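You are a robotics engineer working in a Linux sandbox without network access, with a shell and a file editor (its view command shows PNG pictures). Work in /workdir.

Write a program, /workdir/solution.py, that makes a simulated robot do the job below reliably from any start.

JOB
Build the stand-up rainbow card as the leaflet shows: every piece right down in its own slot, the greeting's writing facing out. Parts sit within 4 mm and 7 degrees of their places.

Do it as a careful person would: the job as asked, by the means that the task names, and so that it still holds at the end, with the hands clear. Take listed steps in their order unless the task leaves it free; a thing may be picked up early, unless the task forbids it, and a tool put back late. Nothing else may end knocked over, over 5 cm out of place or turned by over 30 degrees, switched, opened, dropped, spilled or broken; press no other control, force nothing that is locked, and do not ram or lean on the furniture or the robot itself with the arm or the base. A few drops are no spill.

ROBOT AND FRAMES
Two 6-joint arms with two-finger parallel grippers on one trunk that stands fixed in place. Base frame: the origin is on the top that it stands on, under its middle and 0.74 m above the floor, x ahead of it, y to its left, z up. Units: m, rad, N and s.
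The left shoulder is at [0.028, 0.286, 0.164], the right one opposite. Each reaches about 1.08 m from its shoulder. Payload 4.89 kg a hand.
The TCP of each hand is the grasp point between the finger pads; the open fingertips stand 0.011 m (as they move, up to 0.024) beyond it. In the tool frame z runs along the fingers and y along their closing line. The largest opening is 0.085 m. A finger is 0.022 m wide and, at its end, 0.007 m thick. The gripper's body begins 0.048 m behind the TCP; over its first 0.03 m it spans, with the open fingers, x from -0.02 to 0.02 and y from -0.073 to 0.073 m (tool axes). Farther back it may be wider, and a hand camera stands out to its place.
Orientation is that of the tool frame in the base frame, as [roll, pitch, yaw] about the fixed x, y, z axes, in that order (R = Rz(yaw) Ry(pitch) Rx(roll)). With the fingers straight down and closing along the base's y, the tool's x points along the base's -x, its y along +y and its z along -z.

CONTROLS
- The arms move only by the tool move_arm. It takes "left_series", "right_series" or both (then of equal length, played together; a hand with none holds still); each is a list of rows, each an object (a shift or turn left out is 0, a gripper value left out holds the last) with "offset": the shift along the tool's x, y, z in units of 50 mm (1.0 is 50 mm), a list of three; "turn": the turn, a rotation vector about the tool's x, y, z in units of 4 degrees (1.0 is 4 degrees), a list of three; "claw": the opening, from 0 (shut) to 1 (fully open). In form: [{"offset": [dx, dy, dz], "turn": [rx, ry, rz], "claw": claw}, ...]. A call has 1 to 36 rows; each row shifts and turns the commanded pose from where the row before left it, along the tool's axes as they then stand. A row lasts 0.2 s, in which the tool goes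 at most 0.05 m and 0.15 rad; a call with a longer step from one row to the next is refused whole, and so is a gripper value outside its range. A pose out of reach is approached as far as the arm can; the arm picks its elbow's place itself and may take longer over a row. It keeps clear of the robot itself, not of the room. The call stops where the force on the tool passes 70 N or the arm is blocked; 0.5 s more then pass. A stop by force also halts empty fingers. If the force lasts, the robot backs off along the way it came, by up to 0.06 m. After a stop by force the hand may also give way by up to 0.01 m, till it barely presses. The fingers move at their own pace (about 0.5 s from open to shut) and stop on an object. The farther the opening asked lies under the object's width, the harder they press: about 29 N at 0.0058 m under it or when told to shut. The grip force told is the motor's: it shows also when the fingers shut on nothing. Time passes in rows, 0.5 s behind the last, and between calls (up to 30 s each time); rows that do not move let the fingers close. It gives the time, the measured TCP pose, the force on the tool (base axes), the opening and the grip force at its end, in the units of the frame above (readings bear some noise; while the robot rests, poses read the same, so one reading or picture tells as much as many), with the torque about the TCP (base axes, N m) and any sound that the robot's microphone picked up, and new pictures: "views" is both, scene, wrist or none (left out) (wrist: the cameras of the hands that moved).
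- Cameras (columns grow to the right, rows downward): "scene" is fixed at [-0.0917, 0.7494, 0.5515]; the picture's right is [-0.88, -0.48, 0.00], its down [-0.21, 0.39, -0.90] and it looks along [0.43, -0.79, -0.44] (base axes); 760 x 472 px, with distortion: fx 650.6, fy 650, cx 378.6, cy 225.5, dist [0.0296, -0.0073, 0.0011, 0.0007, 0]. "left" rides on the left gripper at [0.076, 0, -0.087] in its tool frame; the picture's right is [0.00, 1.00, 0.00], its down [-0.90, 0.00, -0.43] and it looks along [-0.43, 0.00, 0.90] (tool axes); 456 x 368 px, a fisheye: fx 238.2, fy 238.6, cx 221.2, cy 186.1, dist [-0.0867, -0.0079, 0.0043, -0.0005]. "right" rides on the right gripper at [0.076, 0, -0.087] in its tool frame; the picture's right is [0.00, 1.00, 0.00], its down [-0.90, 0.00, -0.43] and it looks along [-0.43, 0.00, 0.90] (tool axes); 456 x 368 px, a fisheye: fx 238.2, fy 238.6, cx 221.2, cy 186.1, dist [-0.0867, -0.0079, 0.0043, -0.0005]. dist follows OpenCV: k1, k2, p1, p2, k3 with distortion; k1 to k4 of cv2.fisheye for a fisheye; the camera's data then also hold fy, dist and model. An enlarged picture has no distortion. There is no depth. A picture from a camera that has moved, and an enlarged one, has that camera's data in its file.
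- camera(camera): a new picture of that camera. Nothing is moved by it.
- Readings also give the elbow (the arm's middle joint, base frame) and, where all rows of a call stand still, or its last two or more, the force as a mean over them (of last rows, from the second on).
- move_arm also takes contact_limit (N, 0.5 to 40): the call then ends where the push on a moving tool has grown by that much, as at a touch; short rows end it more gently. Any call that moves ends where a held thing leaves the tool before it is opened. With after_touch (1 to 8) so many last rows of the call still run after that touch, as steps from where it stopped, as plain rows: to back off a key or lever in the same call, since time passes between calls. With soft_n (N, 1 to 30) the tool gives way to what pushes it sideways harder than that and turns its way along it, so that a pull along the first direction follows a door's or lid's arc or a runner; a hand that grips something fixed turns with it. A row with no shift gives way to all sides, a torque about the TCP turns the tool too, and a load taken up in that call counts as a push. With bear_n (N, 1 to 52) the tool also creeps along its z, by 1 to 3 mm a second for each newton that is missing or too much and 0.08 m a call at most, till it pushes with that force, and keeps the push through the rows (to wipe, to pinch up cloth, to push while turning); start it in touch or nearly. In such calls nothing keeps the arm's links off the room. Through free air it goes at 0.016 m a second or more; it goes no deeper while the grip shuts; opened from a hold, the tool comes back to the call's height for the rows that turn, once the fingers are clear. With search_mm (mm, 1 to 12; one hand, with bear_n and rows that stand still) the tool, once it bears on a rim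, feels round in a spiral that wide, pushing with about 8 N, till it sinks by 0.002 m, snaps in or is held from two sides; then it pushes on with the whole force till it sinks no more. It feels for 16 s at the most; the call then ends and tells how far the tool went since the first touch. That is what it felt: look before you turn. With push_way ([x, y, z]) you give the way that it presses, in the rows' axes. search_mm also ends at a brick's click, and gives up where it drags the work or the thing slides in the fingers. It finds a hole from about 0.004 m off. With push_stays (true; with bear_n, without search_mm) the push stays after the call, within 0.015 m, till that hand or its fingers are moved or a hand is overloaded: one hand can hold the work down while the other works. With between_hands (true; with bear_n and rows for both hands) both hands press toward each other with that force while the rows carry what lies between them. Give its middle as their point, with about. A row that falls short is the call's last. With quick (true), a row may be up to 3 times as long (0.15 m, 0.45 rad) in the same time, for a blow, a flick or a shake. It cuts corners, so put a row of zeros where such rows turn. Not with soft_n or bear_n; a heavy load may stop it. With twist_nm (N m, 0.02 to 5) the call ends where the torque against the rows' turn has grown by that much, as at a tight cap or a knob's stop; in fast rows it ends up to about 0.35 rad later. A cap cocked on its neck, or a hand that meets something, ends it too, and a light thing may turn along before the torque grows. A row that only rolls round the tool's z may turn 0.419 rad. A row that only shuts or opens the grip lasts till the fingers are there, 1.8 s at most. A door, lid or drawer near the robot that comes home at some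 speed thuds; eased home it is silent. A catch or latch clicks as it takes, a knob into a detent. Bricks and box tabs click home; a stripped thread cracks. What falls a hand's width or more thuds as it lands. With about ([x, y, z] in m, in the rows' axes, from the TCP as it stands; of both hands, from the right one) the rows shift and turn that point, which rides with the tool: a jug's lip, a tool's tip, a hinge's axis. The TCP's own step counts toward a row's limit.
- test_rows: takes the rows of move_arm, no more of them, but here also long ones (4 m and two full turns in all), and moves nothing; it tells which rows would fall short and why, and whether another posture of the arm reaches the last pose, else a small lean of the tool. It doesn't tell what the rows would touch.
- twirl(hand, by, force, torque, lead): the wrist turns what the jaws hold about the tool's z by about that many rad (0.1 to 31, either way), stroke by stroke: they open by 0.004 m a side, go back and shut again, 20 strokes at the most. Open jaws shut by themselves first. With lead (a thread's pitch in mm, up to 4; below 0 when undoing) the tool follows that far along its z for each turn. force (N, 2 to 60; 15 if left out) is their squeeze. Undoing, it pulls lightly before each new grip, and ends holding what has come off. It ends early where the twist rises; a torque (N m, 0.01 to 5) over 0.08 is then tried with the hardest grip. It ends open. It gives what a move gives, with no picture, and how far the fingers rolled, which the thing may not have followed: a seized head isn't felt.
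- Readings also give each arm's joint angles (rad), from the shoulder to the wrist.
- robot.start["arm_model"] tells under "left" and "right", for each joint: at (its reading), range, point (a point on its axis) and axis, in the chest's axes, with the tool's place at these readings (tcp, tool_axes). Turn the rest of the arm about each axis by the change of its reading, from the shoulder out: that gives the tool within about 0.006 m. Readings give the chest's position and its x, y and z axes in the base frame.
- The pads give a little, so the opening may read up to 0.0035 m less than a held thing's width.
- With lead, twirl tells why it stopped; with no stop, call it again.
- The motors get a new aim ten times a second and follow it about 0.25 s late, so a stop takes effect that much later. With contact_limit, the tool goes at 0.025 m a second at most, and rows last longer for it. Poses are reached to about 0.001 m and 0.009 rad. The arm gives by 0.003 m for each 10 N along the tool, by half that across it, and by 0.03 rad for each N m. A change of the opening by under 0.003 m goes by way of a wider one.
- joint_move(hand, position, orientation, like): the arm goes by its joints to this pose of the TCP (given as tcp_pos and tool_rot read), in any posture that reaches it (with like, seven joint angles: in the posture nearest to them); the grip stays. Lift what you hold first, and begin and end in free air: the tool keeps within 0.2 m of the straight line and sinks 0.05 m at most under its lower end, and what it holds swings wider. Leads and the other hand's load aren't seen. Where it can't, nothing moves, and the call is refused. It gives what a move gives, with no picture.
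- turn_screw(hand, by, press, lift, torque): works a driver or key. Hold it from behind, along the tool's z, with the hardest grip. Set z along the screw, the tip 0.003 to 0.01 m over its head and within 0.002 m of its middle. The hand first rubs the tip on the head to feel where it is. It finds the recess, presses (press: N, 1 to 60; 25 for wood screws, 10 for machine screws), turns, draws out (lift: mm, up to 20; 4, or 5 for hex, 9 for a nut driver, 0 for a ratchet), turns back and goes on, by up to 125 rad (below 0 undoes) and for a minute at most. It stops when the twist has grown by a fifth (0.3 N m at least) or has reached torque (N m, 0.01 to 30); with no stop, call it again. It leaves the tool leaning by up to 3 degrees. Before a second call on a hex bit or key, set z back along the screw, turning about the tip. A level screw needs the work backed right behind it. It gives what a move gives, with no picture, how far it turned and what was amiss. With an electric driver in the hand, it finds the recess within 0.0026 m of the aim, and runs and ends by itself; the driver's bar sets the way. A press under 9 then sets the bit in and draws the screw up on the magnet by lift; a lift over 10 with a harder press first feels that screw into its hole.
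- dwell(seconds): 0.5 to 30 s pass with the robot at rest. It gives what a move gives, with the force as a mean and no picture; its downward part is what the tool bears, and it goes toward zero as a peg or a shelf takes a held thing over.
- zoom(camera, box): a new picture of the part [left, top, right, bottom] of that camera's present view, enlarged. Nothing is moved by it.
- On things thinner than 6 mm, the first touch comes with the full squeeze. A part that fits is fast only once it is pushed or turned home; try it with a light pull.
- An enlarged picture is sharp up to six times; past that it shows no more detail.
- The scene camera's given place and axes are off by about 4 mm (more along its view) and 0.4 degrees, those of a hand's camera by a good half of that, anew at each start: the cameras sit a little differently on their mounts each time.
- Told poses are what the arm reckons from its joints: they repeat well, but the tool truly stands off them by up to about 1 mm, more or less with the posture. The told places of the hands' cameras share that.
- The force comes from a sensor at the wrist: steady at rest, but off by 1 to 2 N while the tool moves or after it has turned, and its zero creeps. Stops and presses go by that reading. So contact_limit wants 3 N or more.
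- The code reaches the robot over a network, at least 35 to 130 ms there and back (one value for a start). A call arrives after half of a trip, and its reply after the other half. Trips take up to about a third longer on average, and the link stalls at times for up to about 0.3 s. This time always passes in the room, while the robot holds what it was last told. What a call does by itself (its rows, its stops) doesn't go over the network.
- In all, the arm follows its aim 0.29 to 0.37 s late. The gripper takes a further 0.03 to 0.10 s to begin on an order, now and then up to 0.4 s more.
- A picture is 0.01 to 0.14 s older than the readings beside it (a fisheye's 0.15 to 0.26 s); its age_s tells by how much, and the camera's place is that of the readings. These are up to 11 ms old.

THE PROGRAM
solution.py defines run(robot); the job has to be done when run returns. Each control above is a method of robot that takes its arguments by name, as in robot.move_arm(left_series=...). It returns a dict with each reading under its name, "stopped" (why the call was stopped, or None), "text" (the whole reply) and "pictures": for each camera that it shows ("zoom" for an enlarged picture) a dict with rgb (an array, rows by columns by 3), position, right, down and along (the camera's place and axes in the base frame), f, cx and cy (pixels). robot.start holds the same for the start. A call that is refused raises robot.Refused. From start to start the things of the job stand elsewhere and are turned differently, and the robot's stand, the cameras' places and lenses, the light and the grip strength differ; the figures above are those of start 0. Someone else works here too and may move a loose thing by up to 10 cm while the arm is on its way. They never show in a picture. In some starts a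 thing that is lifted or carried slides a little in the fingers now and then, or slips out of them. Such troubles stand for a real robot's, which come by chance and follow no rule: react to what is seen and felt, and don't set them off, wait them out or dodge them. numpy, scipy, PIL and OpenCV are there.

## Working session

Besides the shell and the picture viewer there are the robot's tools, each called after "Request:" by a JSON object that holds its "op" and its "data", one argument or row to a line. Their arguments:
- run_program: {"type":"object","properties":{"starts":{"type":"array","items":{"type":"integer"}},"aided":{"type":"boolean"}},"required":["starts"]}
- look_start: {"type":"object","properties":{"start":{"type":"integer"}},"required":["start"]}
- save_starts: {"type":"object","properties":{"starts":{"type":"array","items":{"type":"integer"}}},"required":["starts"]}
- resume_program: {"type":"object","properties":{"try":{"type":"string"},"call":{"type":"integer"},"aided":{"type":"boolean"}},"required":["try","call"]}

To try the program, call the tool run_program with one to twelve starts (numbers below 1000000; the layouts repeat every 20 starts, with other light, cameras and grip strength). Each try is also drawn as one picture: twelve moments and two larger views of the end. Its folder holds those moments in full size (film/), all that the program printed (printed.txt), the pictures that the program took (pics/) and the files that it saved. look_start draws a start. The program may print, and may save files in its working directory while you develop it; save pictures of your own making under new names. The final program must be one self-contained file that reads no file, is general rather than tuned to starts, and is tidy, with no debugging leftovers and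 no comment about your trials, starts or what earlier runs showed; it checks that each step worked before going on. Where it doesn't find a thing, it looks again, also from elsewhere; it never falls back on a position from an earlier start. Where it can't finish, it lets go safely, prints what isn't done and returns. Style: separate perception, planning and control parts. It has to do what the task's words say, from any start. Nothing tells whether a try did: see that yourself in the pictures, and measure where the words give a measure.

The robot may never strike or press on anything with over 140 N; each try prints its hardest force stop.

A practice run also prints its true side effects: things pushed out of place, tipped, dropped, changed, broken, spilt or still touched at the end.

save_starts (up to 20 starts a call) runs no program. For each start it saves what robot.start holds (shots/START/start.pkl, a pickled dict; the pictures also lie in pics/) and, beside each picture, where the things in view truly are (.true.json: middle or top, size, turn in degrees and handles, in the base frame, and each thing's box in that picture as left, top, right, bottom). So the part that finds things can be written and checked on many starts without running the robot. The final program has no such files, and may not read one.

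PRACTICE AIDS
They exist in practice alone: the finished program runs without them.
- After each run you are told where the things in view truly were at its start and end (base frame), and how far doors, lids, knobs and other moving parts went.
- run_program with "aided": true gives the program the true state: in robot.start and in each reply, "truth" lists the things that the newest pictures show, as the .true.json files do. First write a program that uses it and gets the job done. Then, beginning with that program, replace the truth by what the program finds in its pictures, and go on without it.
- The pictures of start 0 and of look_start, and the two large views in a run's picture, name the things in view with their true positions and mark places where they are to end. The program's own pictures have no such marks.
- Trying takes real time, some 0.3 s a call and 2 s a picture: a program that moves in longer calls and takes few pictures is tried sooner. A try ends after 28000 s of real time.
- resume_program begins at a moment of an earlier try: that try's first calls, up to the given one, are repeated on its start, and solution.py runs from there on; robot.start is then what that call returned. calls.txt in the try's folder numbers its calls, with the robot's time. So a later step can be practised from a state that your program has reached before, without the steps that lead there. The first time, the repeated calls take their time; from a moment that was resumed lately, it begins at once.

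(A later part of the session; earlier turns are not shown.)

Request:
{"op": "run_program", "data": {
  "starts": [5,1,3,8,9,15,16,17,18,19],
  "aided": true
}}

```text
start 5: the program ran to its end; ended at 930 s after 510 calls; force stops 0; side effects: none; picture: runs/019_start5/film.png
truly, at the start (base frame, m): slotted card base middle [0.189, 0.075, 0.01], turned 39.0 degrees; greeting banner middle [0.26, -0.181, 0.024], turned -90.0 degrees; paper cloud middle [0.312, -0.134, 0.03], turned -90.0 degrees; paper cloud middle [0.312, -0.228, 0.03], turned -90.0 degrees; purple rainbow arch middle [0.243, 0.365, 0.034], turned -95.0 degrees; blue rainbow arch middle [0.277, 0.362, 0.04], turned -95.0 degrees; green rainbow arch middle [0.311, 0.359, 0.046], turned -95.0 degrees; yellow rainbow arch middle [0.345, 0.356, 0.052], turned -95.0 degrees; orange rainbow arch middle [0.379, 0.353, 0.058], turned -95.0 degrees; red rainbow arch middle [0.412, 0.349, 0.064], turned -95.0 degrees; pink paper balloon middle [0.369, -0.139, 0.071], turned -90.0 degrees; teal paper balloon middle [0.367, -0.223, 0.083], turned -90.0 degrees; purple paper balloon middle [0.427, -0.221, 0.086], turned -90.0 degrees; paper sun middle [0.427, -0.141, 0.083], turned -90.0 degrees; sky panel middle [0.445, 0.346, 0.09], turned -95.0 degrees; rainbow card leaflet middle [0.588, 0.032, 0.133], turned -89.0 degrees
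truly, at the end (base frame, m): slotted card base middle [0.195, 0.069, 0.01], turned 39.0 degrees; greeting banner middle [0.235, 0.02, 0.024], turned 39.0 degrees; paper cloud middle [0.172, -0.012, 0.03], turned 39.0 degrees; paper cloud middle [0.279, 0.074, 0.03], turned 39.0 degrees; purple rainbow arch middle [0.217, 0.042, 0.034], turned 39.0 degrees; blue rainbow arch middle [0.209, 0.052, 0.04], turned 39.0 degrees; green rainbow arch middle [0.201, 0.062, 0.046], turned 39.0 degrees; yellow rainbow arch middle [0.192, 0.072, 0.052], turned 39.0 degrees; orange rainbow arch middle [0.184, 0.082, 0.058], turned 39.0 degrees; red rainbow arch middle [0.176, 0.093, 0.064], turned 39.0 degrees; pink paper balloon middle [0.231, 0.156, 0.071], turned 39.0 degrees; teal paper balloon middle [0.206, 0.135, 0.083], turned 39.0 degrees; purple paper balloon middle [0.159, 0.1, 0.086], turned 39.0 degrees; paper sun middle [0.114, 0.062, 0.083], turned 39.0 degrees; sky panel middle [0.157, 0.116, 0.09], turned 39.0 degrees; wide drying rack middle [0.345, 0.356, 0.01], turned -95.0 degrees
truly, parts that move: door lever turns from 0 (shut) to 40 (open) degrees: -0 at the start, -0 to -0 on the way, -0 at the end
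The purple balloon: it slipped out of the fingers.
The card is built.

start 1: the program ran to its end; ended at 836 s after 499 calls; force stops 0; side effects: none; picture: runs/019_start1/film.png
truly, at the start (base frame, m): slotted card base middle [0.308, 0.114, 0.01], turned 80.0 degrees; greeting banner middle [0.21, -0.144, 0.024], turned -91.0 degrees; paper cloud middle [0.263, -0.098, 0.03], turned -91.0 degrees; paper cloud middle [0.261, -0.192, 0.03], turned -91.0 degrees; purple rainbow arch middle [0.193, 0.387, 0.034], turned -80.0 degrees; blue rainbow arch middle [0.226, 0.393, 0.04], turned -80.0 degrees; green rainbow arch middle [0.26, 0.398, 0.046], turned -80.0 degrees; yellow rainbow arch middle [0.293, 0.404, 0.052], turned -80.0 degrees; orange rainbow arch middle [0.327, 0.41, 0.058], turned -80.0 degrees; red rainbow arch middle [0.36, 0.416, 0.064], turned -80.0 degrees; pink paper balloon middle [0.319, -0.104, 0.071], turned -91.0 degrees; teal paper balloon middle [0.316, -0.188, 0.083], turned -91.0 degrees; purple paper balloon middle [0.376, -0.187, 0.086], turned -91.0 degrees; paper sun middle [0.378, -0.107, 0.083], turned -91.0 degrees; sky panel middle [0.393, 0.421, 0.09], turned -80.0 degrees; rainbow card leaflet middle [0.546, 0.123, 0.133], turned -89.0 degrees
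truly, at the end (base frame, m): slotted card base middle [0.318, 0.112, 0.01], turned 80.0 degrees; greeting banner middle [0.38, 0.101, 0.024], turned 80.0 degrees; paper cloud middle [0.354, 0.036, 0.03], turned 80.0 degrees; paper cloud middle [0.378, 0.171, 0.03], turned 80.0 degrees; purple rainbow arch middle [0.352, 0.106, 0.034], turned 80.0 degrees; blue rainbow arch middle [0.339, 0.108, 0.04], turned 80.0 degrees; green rainbow arch middle [0.327, 0.111, 0.046], turned 80.0 degrees; yellow rainbow arch middle [0.313, 0.113, 0.052], turned 80.0 degrees; orange rainbow arch middle [0.3, 0.116, 0.058], turned 80.0 degrees; red rainbow arch middle [0.289, 0.117, 0.064], turned 80.0 degrees; pink paper balloon middle [0.288, 0.202, 0.071], turned 80.0 degrees; teal paper balloon middle [0.282, 0.17, 0.083], turned 80.0 degrees; purple paper balloon middle [0.272, 0.112, 0.086], turned 80.0 degrees; paper sun middle [0.261, 0.053, 0.083], turned 80.0 degrees; sky panel middle [0.259, 0.123, 0.09], turned 80.0 degrees; rainbow card leaflet middle [0.546, 0.123, 0.133], turned -89.0 degrees
The card is built.

start 3: the program ran to its end; ended at 749 s after 427 calls; force stops 0; side effects: none; picture: runs/019_start3/film.png
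truly, at the start (base frame, m): slotted card base middle [0.195, 0.027, 0.01], turned 72.0 degrees; greeting banner middle [0.206, -0.204, 0.024], turned -93.0 degrees; paper cloud middle [0.261, -0.16, 0.03], turned -93.0 degrees; paper cloud middle [0.256, -0.253, 0.03], turned -93.0 degrees; purple rainbow arch middle [0.188, 0.335, 0.034], turned -95.0 degrees; blue rainbow arch middle [0.222, 0.332, 0.04], turned -95.0 degrees; green rainbow arch middle [0.256, 0.329, 0.046], turned -95.0 degrees; yellow rainbow arch middle [0.29, 0.326, 0.052], turned -95.0 degrees; orange rainbow arch middle [0.324, 0.323, 0.058], turned -95.0 degrees; red rainbow arch middle [0.358, 0.32, 0.064], turned -95.0 degrees; pink paper balloon middle [0.317, -0.167, 0.071], turned -93.0 degrees; teal paper balloon middle [0.311, -0.251, 0.083], turned -93.0 degrees; purple paper balloon middle [0.371, -0.253, 0.086], turned -93.0 degrees; paper sun middle [0.376, -0.173, 0.083], turned -93.0 degrees; sky panel middle [0.39, 0.317, 0.09], turned -95.0 degrees; rainbow card leaflet middle [0.54, 0.074, 0.133], turned -89.0 degrees
truly, at the end (base frame, m): slotted card base middle [0.207, 0.023, 0.01], turned 73.0 degrees; greeting banner middle [0.267, 0.006, 0.024], turned 73.0 degrees; paper cloud middle [0.234, -0.057, 0.03], turned 73.0 degrees; paper cloud middle [0.273, 0.075, 0.03], turned 73.0 degrees; purple rainbow arch middle [0.24, 0.013, 0.034], turned 73.0 degrees; blue rainbow arch middle [0.229, 0.017, 0.04], turned 73.0 degrees; green rainbow arch middle [0.215, 0.02, 0.046], turned 73.0 degrees; yellow rainbow arch middle [0.203, 0.024, 0.052], turned 73.0 degrees; orange rainbow arch middle [0.192, 0.028, 0.058], turned 73.0 degrees; red rainbow arch middle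 [0.177, 0.032, 0.064], turned 73.0 degrees; pink paper balloon middle [0.187, 0.115, 0.071], turned 73.0 degrees; teal paper balloon middle [0.18, 0.084, 0.083], turned 73.0 degrees; purple paper balloon middle [0.161, 0.028, 0.086], turned 73.0 degrees; paper sun middle [0.145, -0.03, 0.083], turned 73.0 degrees; sky panel middle [0.149, 0.04, 0.09], turned 73.0 degrees; wide drying rack middle [0.29, 0.326, 0.01], turned -95.0 degrees
The card is built.

start 8: the program ran to its end; ended at 793 s after 444 calls; force stops 0; side effects: none; picture: runs/019_start8/film.png
truly, at the start (base frame, m): slotted card base middle [0.257, -0.111, 0.01], turned -158.0 degrees; greeting banner middle [0.255, -0.345, 0.024], turned -90.0 degrees; paper cloud middle [0.307, -0.298, 0.03], turned -90.0 degrees; paper cloud middle [0.307, -0.392, 0.03], turned -90.0 degrees; purple rainbow arch middle [0.243, 0.119, 0.034], turned -82.0 degrees; blue rainbow arch middle [0.277, 0.124, 0.04], turned -82.0 degrees; green rainbow arch middle [0.31, 0.129, 0.046], turned -82.0 degrees; yellow rainbow arch middle [0.344, 0.134, 0.052], turned -82.0 degrees; orange rainbow arch middle [0.378, 0.139, 0.058], turned -82.0 degrees; red rainbow arch middle [0.411, 0.144, 0.064], turned -82.0 degrees; pink paper balloon middle [0.364, -0.303, 0.071], turned -90.0 degrees; teal paper balloon middle [0.363, -0.387, 0.083], turned -90.0 degrees; purple paper balloon middle [0.422, -0.385, 0.086], turned -90.0 degrees; paper sun middle [0.422, -0.305, 0.083], turned -90.0 degrees; sky panel middle [0.444, 0.148, 0.09], turned -82.0 degrees; rainbow card leaflet middle [0.6, -0.135, 0.133], turned -92.0 degrees
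truly, at the end (base frame, m): slotted card base middle [0.255, -0.107, 0.01], turned -158.0 degrees; greeting banner middle [0.231, -0.048, 0.024], turned -158.0 degrees; paper cloud middle [0.3, -0.036, 0.03], turned -158.0 degrees; paper cloud middle [0.172, -0.087, 0.03], turned -158.0 degrees; purple rainbow arch middle [0.242, -0.074, 0.034], turned -158.0 degrees; blue rainbow arch middle [0.247, -0.086, 0.04], turned -158.0 degrees; green rainbow arch middle [0.251, -0.098, 0.046], turned -158.0 degrees; yellow rainbow arch middle [0.257, -0.111, 0.052], turned -158.0 degrees; orange rainbow arch middle [0.261, -0.122, 0.058], turned -158.0 degrees; red rainbow arch middle [0.266, -0.134, 0.064], turned -158.0 degrees; pink paper balloon middle [0.195, -0.18, 0.071], turned -158.0 degrees; teal paper balloon middle [0.225, -0.166, 0.083], turned -158.0 degrees; purple paper balloon middle [0.279, -0.145, 0.086], turned -158.0 degrees; paper sun middle [0.335, -0.123, 0.083], turned -158.0 degrees; sky panel middle [0.277, -0.164, 0.09], turned -158.0 degrees; narrow drying rack middle [0.341, -0.345, 0.01], turned -90.0 degrees
The card is built.

start 9: the program ran to its end; ended at 71 s after 49 calls; force stops 0; side effects: none; picture: runs/019_start9/film.png
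truly, at the start (base frame, m): slotted card base middle [0.372, -0.032, 0.01], turned 95.0 degrees; greeting banner middle [0.269, -0.258, 0.024], turned -87.0 degrees; paper cloud middle [0.318, -0.208, 0.03], turned -87.0 degrees; paper cloud middle [0.324, -0.302, 0.03], turned -87.0 degrees; purple rainbow arch middle [0.239, 0.217, 0.034], turned -82.0 degrees; blue rainbow arch middle [0.272, 0.221, 0.04], turned -82.0 degrees; green rainbow arch middle [0.306, 0.226, 0.046], turned -82.0 degrees; yellow rainbow arch middle [0.34, 0.231, 0.052], turned -82.0 degrees; orange rainbow arch middle [0.373, 0.236, 0.058], turned -82.0 degrees; red rainbow arch middle [0.407, 0.241, 0.064], turned -82.0 degrees; pink paper balloon middle [0.375, -0.21, 0.071], turned -87.0 degrees; teal paper balloon middle [0.379, -0.294, 0.083], turned -87.0 degrees; purple paper balloon middle [0.439, -0.288, 0.086], turned -87.0 degrees; paper sun middle [0.434, -0.208, 0.083], turned -87.0 degrees; sky panel middle [0.439, 0.246, 0.09], turned -82.0 degrees; rainbow card leaflet middle [0.607, -0.015, 0.133], turned -89.0 degrees
truly, at the end (base frame, m): slotted card base middle [0.372, -0.032, 0.01], turned 95.0 degrees; greeting banner middle [0.269, -0.258, 0.024], turned -87.0 degrees; paper cloud middle [0.318, -0.208, 0.03], turned -87.0 degrees; paper cloud middle [0.324, -0.302, 0.03], turned -87.0 degrees; purple rainbow arch middle [0.239, 0.217, 0.034], turned -82.0 degrees; blue rainbow arch middle [0.272, 0.221, 0.04], turned -82.0 degrees; green rainbow arch middle [0.306, 0.226, 0.046], turned -82.0 degrees; yellow rainbow arch middle [0.34, 0.231, 0.052], turned -82.0 degrees; orange rainbow arch middle [0.373, 0.236, 0.058], turned -82.0 degrees; red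 rainbow arch middle [0.407, 0.241, 0.064], turned -82.0 degrees; pink paper balloon middle [0.375, -0.21, 0.071], turned -87.0 degrees; teal paper balloon middle [0.379, -0.294, 0.083], turned -87.0 degrees; purple paper balloon middle [0.439, -0.288, 0.086], turned -87.0 degrees; paper sun middle [0.434, -0.208, 0.083], turned -87.0 degrees; sky panel middle [0.439, 0.246, 0.09], turned -82.0 degrees; narrow drying rack middle [0.354, -0.253, 0.01], turned -87.0 degrees
Stopped: the right camera's place could not be measured. Not done: greeting banner, left cloud, right cloud, purple arch, blue arch, green arch, yellow arch, orange arch, red arch, sun, purple balloon, teal balloon, pink balloon, sky panel.

start 15: the program ran to its end; ended at 385 s after 250 calls; force stops 0; side effects: none; picture: runs/019_start15/film.png
truly, at the start (base frame, m): slotted card base middle [0.148, 0.212, 0.01], turned -136.0 degrees; greeting banner middle [0.255, -0.045, 0.024], turned -90.0 degrees; paper cloud middle [0.307, 0.002, 0.03], turned -90.0 degrees; paper cloud middle [0.307, -0.092, 0.03], turned -90.0 degrees; purple rainbow arch middle [0.238, 0.46, 0.034], turned -90.0 degrees; blue rainbow arch middle [0.272, 0.46, 0.04], turned -90.0 degrees; green rainbow arch middle [0.306, 0.46, 0.046], turned -90.0 degrees; yellow rainbow arch middle [0.34, 0.46, 0.052], turned -90.0 degrees; orange rainbow arch middle [0.374, 0.46, 0.058], turned -90.0 degrees; red rainbow arch middle [0.408, 0.46, 0.064], turned -90.0 degrees; pink paper balloon middle [0.364, -0.003, 0.071], turned -90.0 degrees; teal paper balloon middle [0.363, -0.087, 0.083], turned -90.0 degrees; purple paper balloon middle [0.422, -0.085, 0.086], turned -90.0 degrees; paper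 sun middle [0.422, -0.005, 0.083], turned -90.0 degrees; sky panel middle [0.441, 0.46, 0.09], turned -90.0 degrees; rainbow card leaflet middle [0.584, 0.191, 0.133], turned -88.0 degrees
truly, at the end (base frame, m): slotted card base middle [0.143, 0.217, 0.01], turned -137.0 degrees; greeting banner middle [0.1, 0.263, 0.024], turned -137.0 degrees; paper cloud middle [0.16, 0.3, 0.03], turned -137.0 degrees; paper cloud middle [0.059, 0.205, 0.03], turned -137.0 degrees; purple rainbow arch middle [0.119, 0.242, 0.034], turned -137.0 degrees; blue rainbow arch middle [0.128, 0.233, 0.04], turned -137.0 degrees; green rainbow arch middle [0.138, 0.223, 0.046], turned -137.0 degrees; yellow rainbow arch middle [0.34, 0.46, 0.052], turned -90.0 degrees; orange rainbow arch middle [0.374, 0.46, 0.058], turned -90.0 degrees; red rainbow arch middle [0.408, 0.46, 0.064], turned -90.0 degrees; pink paper balloon middle [0.364, -0.003, 0.071], turned -90.0 degrees; teal paper balloon middle [0.365, -0.087, 0.083], turned -90.0 degrees; purple paper balloon middle [0.424, -0.085, 0.086], turned -90.0 degrees; paper sun middle [0.424, -0.005, 0.083], turned -90.0 degrees; sky panel middle [0.441, 0.46, 0.09], turned -90.0 degrees
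The banner's writing could not be made out.
numpy/linalg/_linalg.py", line 163, in _raise_linalgerror_singular
    raise LinAlgError("Singular matrix")
numpy.linalg.LinAlgError: Singular matrix

start 16: the program ran to its end; ended at 748 s after 438 calls; force stops 0; side effects: none; picture: runs/019_start16/film.png
truly, at the start (base frame, m): slotted card base middle [0.311, -0.032, 0.01], turned 4.0 degrees; greeting banner middle [0.266, -0.262, 0.024], turned -87.0 degrees; paper cloud middle [0.316, -0.213, 0.03], turned -87.0 degrees; paper cloud middle [0.32, -0.307, 0.03], turned -87.0 degrees; purple rainbow arch middle [0.238, 0.238, 0.034], turned -88.0 degrees; blue rainbow arch middle [0.272, 0.239, 0.04], turned -88.0 degrees; green rainbow arch middle [0.306, 0.24, 0.046], turned -88.0 degrees; yellow rainbow arch middle [0.34, 0.241, 0.052], turned -88.0 degrees; orange rainbow arch middle [0.374, 0.242, 0.058], turned -88.0 degrees; red rainbow arch middle [0.408, 0.243, 0.064], turned -88.0 degrees; pink paper balloon middle [0.373, -0.215, 0.071], turned -87.0 degrees; teal paper balloon middle [0.375, -0.299, 0.083], turned -87.0 degrees; purple paper balloon middle [0.435, -0.294, 0.086], turned -87.0 degrees; paper sun middle [0.431, -0.214, 0.083], turned -87.0 degrees; sky panel middle [0.441, 0.244, 0.09], turned -88.0 degrees; rainbow card leaflet middle [0.602, 0.074, 0.133], turned -87.0 degrees
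truly, at the end (base frame, m): slotted card base middle [0.311, -0.04, 0.01], turned 3.0 degrees; greeting banner middle [0.315, -0.103, 0.024], turned 3.0 degrees; paper cloud middle [0.246, -0.093, 0.03], turned 3.0 degrees; paper cloud middle [0.383, -0.085, 0.03], turned 3.0 degrees; purple rainbow arch middle [0.314, -0.075, 0.034], turned 3.0 degrees; blue rainbow arch middle [0.312, -0.062, 0.04], turned 3.0 degrees; green rainbow arch middle [0.312, -0.049, 0.046], turned 3.0 degrees; yellow rainbow arch middle [0.311, -0.036, 0.052], turned 3.0 degrees; orange rainbow arch middle [0.311, -0.023, 0.058], turned 3.0 degrees; red rainbow arch middle [0.31, -0.009, 0.064], turned 3.0 degrees; pink paper balloon middle [0.392, 0.009, 0.071], turned 3.0 degrees; teal paper balloon middle [0.359, 0.008, 0.083], turned 3.0 degrees; purple paper balloon middle [0.301, 0.003, 0.086], turned 3.0 degrees; paper sun middle [0.241, 0.0, 0.083], turned 3.0 degrees; sky panel middle [0.309, 0.018, 0.09], turned 3.0 degrees; narrow drying rack middle [0.351, -0.258, 0.01], turned -87.0 degrees
The card is built.

start 17: the program ran to its end; ended at 54 s after 38 calls; force stops 0; side effects: none; picture: runs/019_start17/film.png
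truly, at the start (base frame, m): slotted card base middle [0.204, -0.005, 0.01], turned 81.0 degrees; greeting banner middle [0.26, -0.252, 0.024], turned -90.0 degrees; paper cloud middle [0.312, -0.205, 0.03], turned -90.0 degrees; paper cloud middle [0.312, -0.299, 0.03], turned -90.0 degrees; purple rainbow arch middle [0.238, 0.263, 0.034], turned -87.0 degrees; blue rainbow arch middle [0.272, 0.265, 0.04], turned -87.0 degrees; green rainbow arch middle [0.306, 0.267, 0.046], turned -87.0 degrees; yellow rainbow arch middle [0.34, 0.268, 0.052], turned -87.0 degrees; orange rainbow arch middle [0.374, 0.27, 0.058], turned -87.0 degrees; red rainbow arch middle [0.408, 0.272, 0.064], turned -87.0 degrees; pink paper balloon middle [0.368, -0.21, 0.071], turned -90.0 degrees; teal paper balloon middle [0.367, -0.294, 0.083], turned -90.0 degrees; purple paper balloon middle [0.427, -0.292, 0.086], turned -90.0 degrees; paper sun middle [0.427, -0.212, 0.083], turned -90.0 degrees; sky panel middle [0.44, 0.274, 0.09], turned -87.0 degrees; rainbow card leaflet middle [0.589, -0.055, 0.133], turned -86.0 degrees
truly, at the end (base frame, m): slotted card base middle [0.204, -0.005, 0.01], turned 81.0 degrees; greeting banner middle [0.26, -0.252, 0.024], turned -90.0 degrees; paper cloud middle [0.312, -0.205, 0.03], turned -90.0 degrees; paper cloud middle [0.312, -0.299, 0.03], turned -90.0 degrees; purple rainbow arch middle [0.238, 0.263, 0.034], turned -87.0 degrees; blue rainbow arch middle [0.272, 0.265, 0.04], turned -87.0 degrees; green rainbow arch middle [0.306, 0.267, 0.046], turned -87.0 degrees; yellow rainbow arch middle [0.34, 0.268, 0.052], turned -87.0 degrees; orange rainbow arch middle [0.374, 0.27, 0.058], turned -87.0 degrees; red rainbow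 arch middle [0.408, 0.272, 0.064], turned -87.0 degrees; pink paper balloon middle [0.368, -0.21, 0.071], turned -90.0 degrees; teal paper balloon middle [0.367, -0.294, 0.083], turned -90.0 degrees; purple paper balloon middle [0.427, -0.292, 0.086], turned -90.0 degrees; paper sun middle [0.427, -0.212, 0.083], turned -90.0 degrees; sky panel middle [0.44, 0.274, 0.09], turned -87.0 degrees; wide drying rack middle [0.34, 0.268, 0.01], turned -87.0 degrees
Stopped: the left camera's place could not be measured. Not done: greeting banner, left cloud, right cloud, purple arch, blue arch, green arch, yellow arch, orange arch, red arch, sun, purple balloon, teal balloon, pink balloon, sky panel.

start 18: the program ran to its end; ended at 707 s after 424 calls; force stops 0; side effects: none; picture: runs/019_start18/film.png
truly, at the start (base frame, m): slotted card base middle [0.331, 0.13, 0.01], turned -8.0 degrees; greeting banner middle [0.265, -0.133, 0.024], turned -90.0 degrees; paper cloud middle [0.317, -0.086, 0.03], turned -90.0 degrees; paper cloud middle [0.318, -0.18, 0.03], turned -90.0 degrees; purple rainbow arch middle [0.239, 0.422, 0.034], turned -88.0 degrees; blue rainbow arch middle [0.273, 0.424, 0.04], turned -88.0 degrees; green rainbow arch middle [0.307, 0.425, 0.046], turned -88.0 degrees; yellow rainbow arch middle [0.341, 0.426, 0.052], turned -88.0 degrees; orange rainbow arch middle [0.375, 0.427, 0.058], turned -88.0 degrees; red rainbow arch middle [0.409, 0.428, 0.064], turned -88.0 degrees; pink paper balloon middle [0.374, -0.09, 0.071], turned -90.0 degrees; teal paper balloon middle [0.373, -0.174, 0.083], turned -90.0 degrees; purple paper balloon middle [0.433, -0.172, 0.086], turned -90.0 degrees; paper sun middle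 [0.433, -0.092, 0.083], turned -90.0 degrees; sky panel middle [0.442, 0.43, 0.09], turned -88.0 degrees; rainbow card leaflet middle [0.607, 0.097, 0.133], turned -93.0 degrees
truly, at the end (base frame, m): slotted card base middle [0.329, 0.119, 0.01], turned -10.0 degrees; greeting banner middle [0.319, 0.057, 0.024], turned -10.0 degrees; paper cloud middle [0.253, 0.082, 0.03], turned -10.0 degrees; paper cloud middle [0.389, 0.059, 0.03], turned -10.0 degrees; purple rainbow arch middle [0.323, 0.084, 0.034], turned -10.0 degrees; blue rainbow arch middle [0.326, 0.097, 0.04], turned -10.0 degrees; green rainbow arch middle [0.328, 0.11, 0.046], turned -10.0 degrees; yellow rainbow arch middle [0.33, 0.123, 0.052], turned -10.0 degrees; orange rainbow arch middle [0.332, 0.134, 0.058], turned -10.0 degrees; red rainbow arch middle [0.335, 0.149, 0.064], turned -10.0 degrees; pink paper balloon middle [0.419, 0.15, 0.071], turned -10.0 degrees; teal paper balloon middle [0.386, 0.155, 0.083], turned -9.0 degrees; purple paper balloon middle [0.329, 0.166, 0.086], turned -10.0 degrees; paper sun middle [0.27, 0.174, 0.083], turned -10.0 degrees; sky panel middle [0.339, 0.178, 0.09], turned -10.0 degrees; wide drying rack middle [0.341, 0.426, 0.01], turned -88.0 degrees
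The card is built.

start 19: the program ran to its end; ended at 766 s after 438 calls; force stops 0; side effects: none; picture: runs/019_start19/film.png
truly, at the start (base frame, m): slotted card base middle [0.314, 0.105, 0.01], turned 56.0 degrees; greeting banner middle [0.255, -0.145, 0.024], turned -91.0 degrees; paper cloud middle [0.307, -0.099, 0.03], turned -91.0 degrees; paper cloud middle [0.306, -0.192, 0.03], turned -91.0 degrees; purple rainbow arch middle [0.238, 0.36, 0.034], turned -90.0 degrees; blue rainbow arch middle [0.272, 0.36, 0.04], turned -90.0 degrees; green rainbow arch middle [0.306, 0.36, 0.046], turned -90.0 degrees; yellow rainbow arch middle [0.34, 0.36, 0.052], turned -90.0 degrees; orange rainbow arch middle [0.374, 0.36, 0.058], turned -90.0 degrees; red rainbow arch middle [0.408, 0.36, 0.064], turned -90.0 degrees; pink paper balloon middle [0.364, -0.104, 0.071], turned -91.0 degrees; teal paper balloon middle [0.361, -0.188, 0.083], turned -91.0 degrees; purple paper balloon middle [0.421, -0.187, 0.086], turned -91.0 degrees; paper sun middle [0.423, -0.107, 0.083], turned -91.0 degrees; sky panel middle [0.441, 0.36, 0.09], turned -90.0 degrees; rainbow card leaflet middle [0.579, 0.062, 0.133], turned -92.0 degrees
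truly, at the end (base frame, m): slotted card base middle [0.325, 0.099, 0.01], turned 56.0 degrees; greeting banner middle [0.377, 0.064, 0.024], turned 56.0 degrees; paper cloud middle [0.327, 0.014, 0.03], turned 56.0 degrees; paper cloud middle [0.404, 0.129, 0.03], turned 56.0 degrees; purple rainbow arch middle [0.354, 0.08, 0.034], turned 56.0 degrees; blue rainbow arch middle [0.343, 0.087, 0.04], turned 56.0 degrees; green rainbow arch middle [0.332, 0.094, 0.046], turned 56.0 degrees; yellow rainbow arch middle [0.322, 0.101, 0.052], turned 56.0 degrees; orange rainbow arch middle [0.31, 0.109, 0.058], turned 56.0 degrees; red rainbow arch middle [0.299, 0.116, 0.064], turned 56.0 degrees; pink paper balloon middle [0.333, 0.193, 0.071], turned 56.0 degrees; teal paper balloon middle [0.316, 0.166, 0.083], turned 56.0 degrees; purple paper balloon middle [0.283, 0.117, 0.086], turned 57.0 degrees; paper sun middle [0.248, 0.069, 0.083], turned 56.0 degrees; sky panel middle [0.275, 0.133, 0.09], turned 56.0 degrees; wide drying rack middle [0.34, 0.36, 0.01], turned -90.0 degrees
The card is built.
```

```bash
cd /workdir; for s in 9 17; do echo == $s; cut -c1-170 runs/019_start$s/trace.txt | grep -v "fit_board" | tail -42; done; echo; tail -32 runs/019_start15/trace.txt | cut -c1-170
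```

```text
== 9
[0 0] > survey 
[1 2.7]    move l 10  [400.  220.  419.6] F [-0.19, 0.53, -0.1] gap 0.0119 0.0 
[2 6.0]    move r 13  [ 400.3 -220.3  420. ] F [-0.68, -0.15, -0.46] gap 0.0119 0.0 
[3 6.0]   table_white -> [0.96 1.02 1.02] cpu 0.0
[4 6.0]   locate_board card base -> [ 373.75  -33.26   20.31    4.27   -4.19 1658.46] cpu 0.8
[5 6.0]   locate_board wide rack -> [  341.12   229.65    18.79     0.56     0.28 -1425.58] cpu 0.6
[6 6.0]   table_white -> [0.98 1.02 1.  ] cpu 0.0
[7 6.0]   locate_board narrow rack -> [  348.02  -252.32    19.85    -2.35     1.02 -1509.23] cpu 0.7
[7 6.0] > calibrate  left
[9 13.9]    move l 15  [423.4 -43.5 240. ] F [-2.61, -0.4, -0.19] gap 0.0119 0.0 
[11 16.2]    move l 7  [364.1  20.9 128.9] F [-2.76, 0.12, -0.08] gap 0.0119 0.1 
[13 20.6]    move l 18  [354.5 -54.7 128.8] F [1.75, 0.28, 0.0] gap 0.0119 0.1 
[15 22.7]    move l 6  [416.  -74.3 239.2] F [1.32, 0.22, -0.11] gap 0.0119 0.0 
[17 27.2]    move l 18  [406.6 -75.8 239.9] F [4.88, -0.08, -0.44] gap 0.0119 0.1 
[19 29.5]    move l 7  [325.7 -25.4 130. ] F [4.7, -0.14, -0.18] gap 0.0119 0.1 
[20 29.5]   solve_mount -> ([  77.26    1.89  -87.34 -348.78 -348.76 1543.99], 1.4881) cpu 0.0
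[20 29.5] > calibrate  right
[22 35.5]    move l 25  [437.  350.4 420.2] F [-0.1, 0.2, -0.2] gap 0.0119 0.0 
[24 41.3]    move r 25  [392.1  12.8 239.8] F [1.54, 1.42, 1.31] gap 0.0119 0.1 
[26 43.6]    move r 7  [321.5 -31.6 131.1] F [2.16, 1.61, 1.11] gap 0.0119 0.1 
[28 48.0]    move r 18  [392.2 -59.3 131.2] F [0.49, 0.34, 0.48] gap 0.0119 0.0 
[29 48.0] > find_again  right card base
[31 48.0]   locate_board card base -> [ 366.78  -34.44   20.26    0.66    7.39 1658.3 ] cpu 0.8
[33 54.9]    move r 23  [387.4  11.2 240.2] F [1.63, 0.7, 1.64] gap 0.0119 0.1 
[34 54.9] > find_again  right card base
[36 54.9]   locate_board card base -> [ 375.31  -34.69   19.62    1.87    1.63 1658.67] cpu 0.7
[38 58.4]    move r 6  [396.1  10.9 239.9] F [1.11, 1.34, 2.22] gap 0.0119 0.0 
[40 60.6]    move r 7  [322.  -31.7 129.6] F [1.71, 1.59, 1.67] gap 0.0119 0.0 
[42 65.0]    move r 18  [391.7 -58.6 129.5] F [0.23, -0.08, 0.63] gap 0.0119 0.0 
[43 65.0] > find_again  right card base
[45 65.0]   locate_board card base -> [ 366.7   -34.42   20.14    1.79    5.02 1658.65] cpu 0.8
[45 65.0] ! calibrate Trouble("the right camera's place could not be measured")
[45 65.0] > withdraw  right
[47 69.7]    move r 12  [ 437.5 -350.6  419.8] F [-0.2, -0.4, -0.3] gap 0.0119 0.1 
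[47 69.7]   withdraw -> True cpu 0.0
[47 69.7] > withdraw  left
[49 70.9]    move l 2  [437.1 350.3 420. ] F [-0.09, 0.03, -0.32] gap 0.0119 0.0 
[49 70.9]   withdraw -> True cpu 0.0
[49 70.9] real 105 {'move_arm': array([18.  , 70.9 , 47.01]), 'zoom': array([19.  ,  0.  , 32.38]), 'camera': array([ 5.  ,  0.  , 10.77]), 'test_rows': array([7.  , 0.  
== 17
[0 0] > survey 
[1 2.9]    move l 11  [399.9 220.5 419.9] F [-0.37, -0.37, -0.24] gap 0.0116 0.0 
[2 5.1]    move r 8  [ 399.9 -220.3  419.7] F [-0.81, 0.18, -0.06] gap 0.012 0.1 
[3 5.1]   table_white -> [1.02 1.02 0.96] cpu 0.0
[4 5.1]   locate_board card base -> [ 201.3    -3.54   21.55    3.77   -6.11 1404.89] cpu 0.9
[5 5.1]   locate_board wide rack -> [  336.68   269.72    23.29     8.35     1.06 -1515.67] cpu 0.8
[6 5.1]   table_white -> [1.01 1.02 0.97] cpu 0.0
[7 5.1]   locate_board narrow rack -> [  342.84  -250.14    18.12    -0.6     -0.42 -1571.68] cpu 0.6
[7 5.1] > calibrate  left
[9 13.0]    move l 14  [246.6 -24.3 241.5] F [0.03, -0.6, 0.92] gap 0.0116 0.1 
[11 15.3]    move l 7  [204.8  45.4 133.5] F [0.13, -0.37, 0.69] gap 0.0116 0.1 
[13 19.7]    move l 18  [178.7 -27.  133.6] F [0.21, -0.7, -1.33] gap 0.0116 0.0 
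[14 19.7] > find_again  left card base
[16 19.7]   locate_board card base -> [ 201.34   -1.55   24.     -6.54   -4.02 1405.81] cpu 0.7
[18 26.6]    move l 23  [247.2 -22.5 244.2] F [0.2, -0.12, 1.22] gap 0.0116 0.0 
[20 28.9]    move l 7  [204.9  45.2 133.9] F [0.65, -0.36, 0.7] gap 0.0116 0.2 
[22 33.4]    move l 18  [178.9 -27.  134. ] F [0.35, -0.52, -1.11] gap 0.0116 0.1 
[23 33.4] > find_again  left card base
[25 33.4]   locate_board card base -> [ 201.44   -1.55   23.85   -7.62   -2.92 1406.3 ] cpu 0.7
[27 40.1]    move l 23  [247.2 -22.7 243.9] F [0.26, -0.26, 0.8] gap 0.0116 0.0 
[29 42.4]    move l 7  [205.   45.  134.4] F [0.17, -0.3, 0.71] gap 0.0116 0.1 
[31 46.8]    move l 18  [178.7 -26.7 134.3] F [-0.23, -0.32, -1.13] gap 0.0116 0.0 
[32 46.8] > find_again  left card base
[34 46.8]   locate_board card base -> [ 201.51   -1.71   23.87   -6.32   -3.9  1406.04] cpu 0.8
[34 46.8] ! calibrate Trouble("the left camera's place could not be measured")
[34 46.8] > withdraw  right
[36 50.0]    move r 5  [ 437.5 -350.5  420.2] F [-0.2, 0.1, 0.0] gap 0.012 0.0 
[36 50.0]   withdraw -> True cpu 0.0
[36 50.0] > withdraw  left
[38 53.9]    move l 16  [437.4 350.5 420.1] F [0.2, -0.8, 0.0] gap 0.0116 0.1 
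[38 53.9]   withdraw -> True cpu 0.0
[38 53.9] real 79 {'move_arm': array([13.  , 53.9 , 33.84]), 'zoom': array([15.  ,  0.  , 23.12]), 'camera': array([5.  , 0.  , 8.82]), 'test_rows': array([5.  , 0.  , 3.

  File "solution.py", line 1749, in g
    try: r=f(*a,**k)
           ~^^^^^^^^
  File "solution.py", line 1450, in choose_grip
    for grip in untried_first(itertools.islice(relay_grips(piece, room), 8)):
                ~~~~~~~~~~~~~^^^^^^^^^^^^^^^^^^^^^^^^^^^^^^^^^^^^^^^^^^^^^^^
  File "solution.py", line 1442, in untried_first
    return sorted(grips, key=lambda grip: sum(
        grip.hand == old.hand and np.allclose(grip.on_piece, old.on_piece) for old in tried))
  File "solution.py", line 1078, in <genexpr>
    if receiving_grips(grip, placing, room))
       ~~~~~~~~~~~~~~~^^^^^^^^^^^^^^^^^^^^^
  File "solution.py", line 1070, in receiving_grips
    return cheapest_first([grip for grip in candidates if grip.hand != giving.hand], cost)
  File "solution.py", line 1030, in cheapest_first
    costs = [cost(option) for option in options]
             ~~~~^^^^^^^^
  File "solution.py", line 1063, in cost
    meeting = meeting_pose(giving, grip)
  File "solution.py", line 1053, in meeting_pose
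    return pose(MEETING_POINT) @ inv(middle)
                                 ~~~^^^^^^^^
  File "solution.py", line 41, in inv
    return np.linalg.inv(frame)
           ~~~~~~~~~~~~~^^^^^^^
    ainv = _umath_linalg.inv(a, signature=signature)
    raise LinAlgError("Singular matrix")
numpy.linalg.LinAlgError: Singular matrix

[250 379.4] real 464 {'move_arm': array([121.  , 379.4 , 315.33]), 'zoom': array([53.  ,  0.  , 76.43]), 'camera': array([4. , 0. , 8.2]), 'test_rows': array([72.  ,  0. 
```

```bash
cd /workdir; grep -n -E "check_writing|ink_share" runs/019_start*/trace.txt | cut -c1-100 | grep ink; grep -A22 "> check_writing" runs/019_start15/trace.txt | cut -c1-150; grep -B22 "Traceback" runs/019_start15/trace.txt | cut -c1-220; cat dev/why.py dev/tr.py
```

```text
runs/019_start1/trace.txt:120:[69 121.8]   ink_share -> 0.2592 cpu 0.0
runs/019_start15/trace.txt:149:[87 118.2]   ink_share -> 0.0000 cpu 0.0
runs/019_start15/trace.txt:153:[91 125.7]   ink_share -> 0.0000 cpu 0.0
runs/019_start15/trace.txt:159:[98 145.4]   ink_share -> 0.0118 cpu 0.0
runs/019_start15/trace.txt:163:[102 152.9]   ink_share -> 0.0000 cpu 0.0
runs/019_start16/trace.txt:114:[66 110.5]   ink_share -> 0.2637 cpu 0.0
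runs/019_start18/trace.txt:119:[62 99.4]   ink_share -> 0.2645 cpu 0.0
runs/019_start19/trace.txt:111:[62 102.0]   ink_share -> 0.2672 cpu 0.0
runs/019_start3/trace.txt:110:[61 100.2]   ink_share -> 0.2755 cpu 0.0
runs/019_start5/trace.txt:129:[70 121.4]   ink_share -> 0.2493 cpu 0.0
runs/019_start8/trace.txt:119:[64 107.9]   ink_share -> 0.2741 cpu 0.0
[71 112.5] > check_writing 
[72 112.5]    TEST right hand would fall short: row 10 (row 10: the arm would meet the other arm; short by 0.028 m and 0.0 rad; no clear posture reach
[73 112.5]    TEST right hand would fall short: row 10 (row 10: the arm would meet the other arm; short by 0.028 m and 0.0 rad; no clear posture reach
[74 112.5]    TEST right hand would fall short: row 10 (row 10: the arm would meet the other arm; short by 0.028 m and 0.0 rad; no clear posture reach
[75 112.5]    TEST right hand would fall short: row 9 (row 9: the arm would meet the other arm; short by 0.028 m and 0.0 rad; no clear posture reaches
[76 112.5]    TEST right hand would fall short: row 9 (row 9: the arm would meet the other arm; short by 0.028 m and 0.0 rad; no clear posture reaches
[77 112.5]    TEST right hand would fall short: row 8 (row 8: the arm would meet the other arm; short by 0.028 m and 0.0 rad; no clear posture reaches
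[78 112.5]    TEST right hand would fall short: row 30 (row 30: the arm would meet the other arm; short by 0.032 m and 0.0 rad; no clear posture reach
[79 112.5]    TEST right hand would fall short: row 30 (row 30: the arm would meet the other arm; short by 0.032 m and 0.0 rad; no clear posture reach
[80 112.5]    TEST right hand would fall short: row 30 (row 30: the arm would meet the other arm; short by 0.032 m and 0.0 rad; no clear posture reach
[81 112.5]    TEST right hand would fall short: row 29 (row 29: the arm would meet the other arm; short by 0.032 m and 0.0 rad; no clear posture reach
[82 112.5]    TEST right hand would fall short: row 29 (row 29: the arm would meet the other arm; short by 0.031 m and 0.0 rad; no clear posture reach
[83 112.5]    TEST right hand would fall short: row 28 (row 28: the arm would meet the other arm; short by 0.032 m and 0.0 rad; no clear posture reach
[85 118.2]    move r 13  [173.3 185.3 133.6] F [0.37, 0.05, -0.55] gap 0.0059 0.1 
[86 118.2]   fit_board card base -> ([  147.53   211.94    18.94    -0.13    -0.94 -2370.56], 1.0000) cpu 0.0
[86 118.2]   fit_board card base -> ([  147.53   211.94    18.94    -0.13    -0.94 -2370.56], 1.0000) cpu 0.0
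[87 118.2]   ink_share -> 0.0000 cpu 0.0
[89 125.7]    move r 32  [173.5 185.1 133.5] F [-0.68, 1.38, -0.15] gap 0.0059 0.1 
[90 125.7]   fit_board card base -> ([  147.27   211.99    19.1      0.05    -0.6  -2370.37], 1.0000) cpu 0.0
[90 125.7]   fit_board card base -> ([  147.27   211.99    19.1      0.05    -0.6  -2370.37], 1.0000) cpu 0.0
[91 125.7]   ink_share -> 0.0000 cpu 0.0
[93 133.6]    move r 33  [ 439.  -349.3  418.6] F [0.5, -0.5, -0.7] gap 0.0059 0.0 
[95 141.6]    move l 36  [335.  336.6 272.8] F [-1.8, 0.4, 0.1] gap 0.0119 0.0 
[229 379.4]    TEST left hand would fall short: row 27, 28, 29, 30 (row 27: the arm would meet the robot's body; short by 0.04 m and 0.0 rad; no clear posture reaches the last pose from here; it does with the tool turned
[230 379.4]    TEST left hand would fall short: row 27, 28, 29, 30 (row 27: the arm would meet the robot's body; short by 0.04 m and 0.0 rad; no clear posture reaches the last pose from here; it does with the tool turned
[231 379.4]    TEST left hand would fall short: row 26, 27, 28, 29 (row 26: the arm would meet the robot's body; short by 0.041 m and 0.0 rad; no clear posture reaches the last pose from here; it does with the tool turne
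[232 379.4]    TEST left hand would fall short: row 30, 31, 32, 33 (row 30: the arm would meet the robot's body; short by 0.04 m and 0.0 rad; no clear posture reaches the last pose from here; it does with the tool turned
[233 379.4]    TEST left hand would fall short: row 29, 30, 31, 32 (row 29: the arm would meet the robot's body; short by 0.04 m and 0.0 rad; no clear posture reaches the last pose from here; it does with the tool turned
[234 379.4]    TEST left hand would fall short: row 29, 30, 31, 32 (row 29: the arm would meet the robot's body; short by 0.04 m and 0.0 rad; no clear posture reaches the last pose from here; it does with the tool turned
[235 379.4]    TEST left hand would fall short: row 29, 30, 31, 32 (row 29: the arm would meet the robot's body; short by 0.04 m and 0.0 rad; no clear posture reaches the last pose from here; it does with the tool turned
[236 379.4]    TEST left hand would fall short: row 29, 30, 31, 32 (row 29: the arm would meet the robot's body; short by 0.04 m and 0.0 rad; no clear posture reaches the last pose from here; it does with the tool turned
[237 379.4]    TEST left hand would fall short: row 28, 29, 30, 31 (row 28: the arm would meet the robot's body; short by 0.041 m and 0.0 rad; another posture of the arm reaches the last pose)
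[238 379.4]    TEST left hand would fall short: row 28, 29, 30, 31 (row 28: the arm would meet the robot's body; short by 0.04 m and 0.0 rad; another posture of the arm reaches the last pose)
[239 379.4]    TEST left hand would fall short: row 28, 29, 30, 31 (row 28: the arm would meet the robot's body; short by 0.04 m and 0.0 rad; another posture of the arm reaches the last pose)
[240 379.4]    TEST left hand would fall short: row 27, 28, 29, 30 (row 27: the arm would meet the robot's body; short by 0.041 m and 0.0 rad; another posture of the arm reaches the last pose)
[241 379.4]    TEST left hand would fall short: row 27, 28, 29, 30 (row 27: the arm would meet the robot's body; short by 0.041 m and 0.0 rad; another posture of the arm reaches the last pose)
[242 379.4]    TEST left hand would fall short: row 28, 29, 30, 31 (row 28: the arm would meet the robot's body; short by 0.041 m and 0.0 rad; another posture of the arm reaches the last pose)
[243 379.4]    TEST left hand would fall short: row 27, 28, 29, 30 (row 27: the arm would meet the robot's body; short by 0.041 m and 0.0 rad; another posture of the arm reaches the last pose)
[244 379.4]    TEST left hand would fall short: row 27, 28, 29, 30 (row 27: the arm would meet the robot's body; short by 0.041 m and 0.0 rad; another posture of the arm reaches the last pose)
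[245 379.4]    TEST left hand would fall short: row 27, 28, 29, 30 (row 27: the arm would meet the robot's body; short by 0.041 m and 0.0 rad; another posture of the arm reaches the last pose)
[246 379.4]    TEST left hand would fall short: row 27, 28, 29, 30 (row 27: the arm would meet the robot's body; short by 0.041 m and 0.0 rad; another posture of the arm reaches the last pose)
[247 379.4]    TEST left hand would fall short: row 26, 27, 28, 29, 30, 31 (row 26: the arm would meet the robot's body; short by 0.028 m and 0.07 rad; no clear posture reaches the last pose from here; it does with the t
[248 379.4]    TEST left hand would fall short: row 25, 26, 27, 28, 29, 30 (row 25: the arm would meet the robot's body; short by 0.028 m and 0.07 rad; no clear posture reaches the last pose from here; it does with the t
[249 379.4]    TEST left hand would fall short: row 25, 26, 27, 28, 29, 30 (row 25: the arm would meet the robot's body; short by 0.028 m and 0.07 rad; no clear posture reaches the last pose from here; it does with the t
[250 379.4]    TEST left hand would fall short: row 25, 26, 27, 28, 29, 30 (row 25: the arm would meet the robot's body; short by 0.028 m and 0.07 rad; no clear posture reaches the last pose from here; it does with the t
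[250 379.4] Traceback (most recent call last):
from plan_test import *
from lg import Run
a,i=sys.argv[1],int(sys.argv[2])
k=int(a.split(':')[-1])%20
b=Builder(R(k))
P=Run(a).fn('fit_board')[-1][3][3][2] if ':' in a else truth(k)
for bd,p in zip(b.kit.boards,P): bd.pose=p;print(twist(p))
for p in b.kit.pieces[:i]: p.slot=p.goal
p=b.kit.pieces[i];room=b.room(p)
for (x,z,lean),yaw in itertools.product(p.pinches,(0,np.pi)):
    on=pose((x,0,z),(0,lean,0))@looking_down((0,0,FINGERTIP),yaw)
    v=np.array([(room.headroom(h,p.slot.seat()@on,PICK_GAP),room.headroom(h,p.goal.seat()@on,RELEASE_GAP)) for h in HANDS])*1e3
    if v[:,0].max()>-3 or len(sys.argv)>3: print(round(x*1e3),round(lean/DEG),round(yaw),v.round(0).tolist())
from plan_test import *
from lg import Run
import re
for a in sys.argv[1:]:
    name,n=a.split('@');r=Run(name);n=int(n);b=Builder(R(int(name.split(':')[1])%20))
    l=r.calls[n];h='left' if 'left_series' in l[3] else 'right'
    last=[c for k,c in r.calls.items() if c[2]=='move_arm' and k<n][-1][4]
    for arm in b.arms.values(): arm._read(last)
    print(a,l[4]['text'][:330]);T=b.arms[h].tool;bad=list(map(int,re.search(r'row ([\d, ]+) \(',l[4]['text'])[1].split(',')))
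    o=b.models[OTHER[h]].posture(b.arms[OTHER[h]].tool);print(' other',twist(b.arms[OTHER[h]].tool)[:3])
    for i,row in enumerate(l[3][h+'_series'],1):
        T=T@pose(np.array(row['offset'])*.05,np.array(row['turn'])*4*DEG);p=b.models[h].posture(T)
        if i in(bad[0]-1,bad[0],bad[-1],bad[-1]+1): print(' ',i,T[:3,3],T[:3,2],p and (round(p.roll,2),round(sphere_clearance(p.spheres(),o.spheres()),3),round(sphere_clearance(p.spheres(),o.upper[:5]),3)))
```

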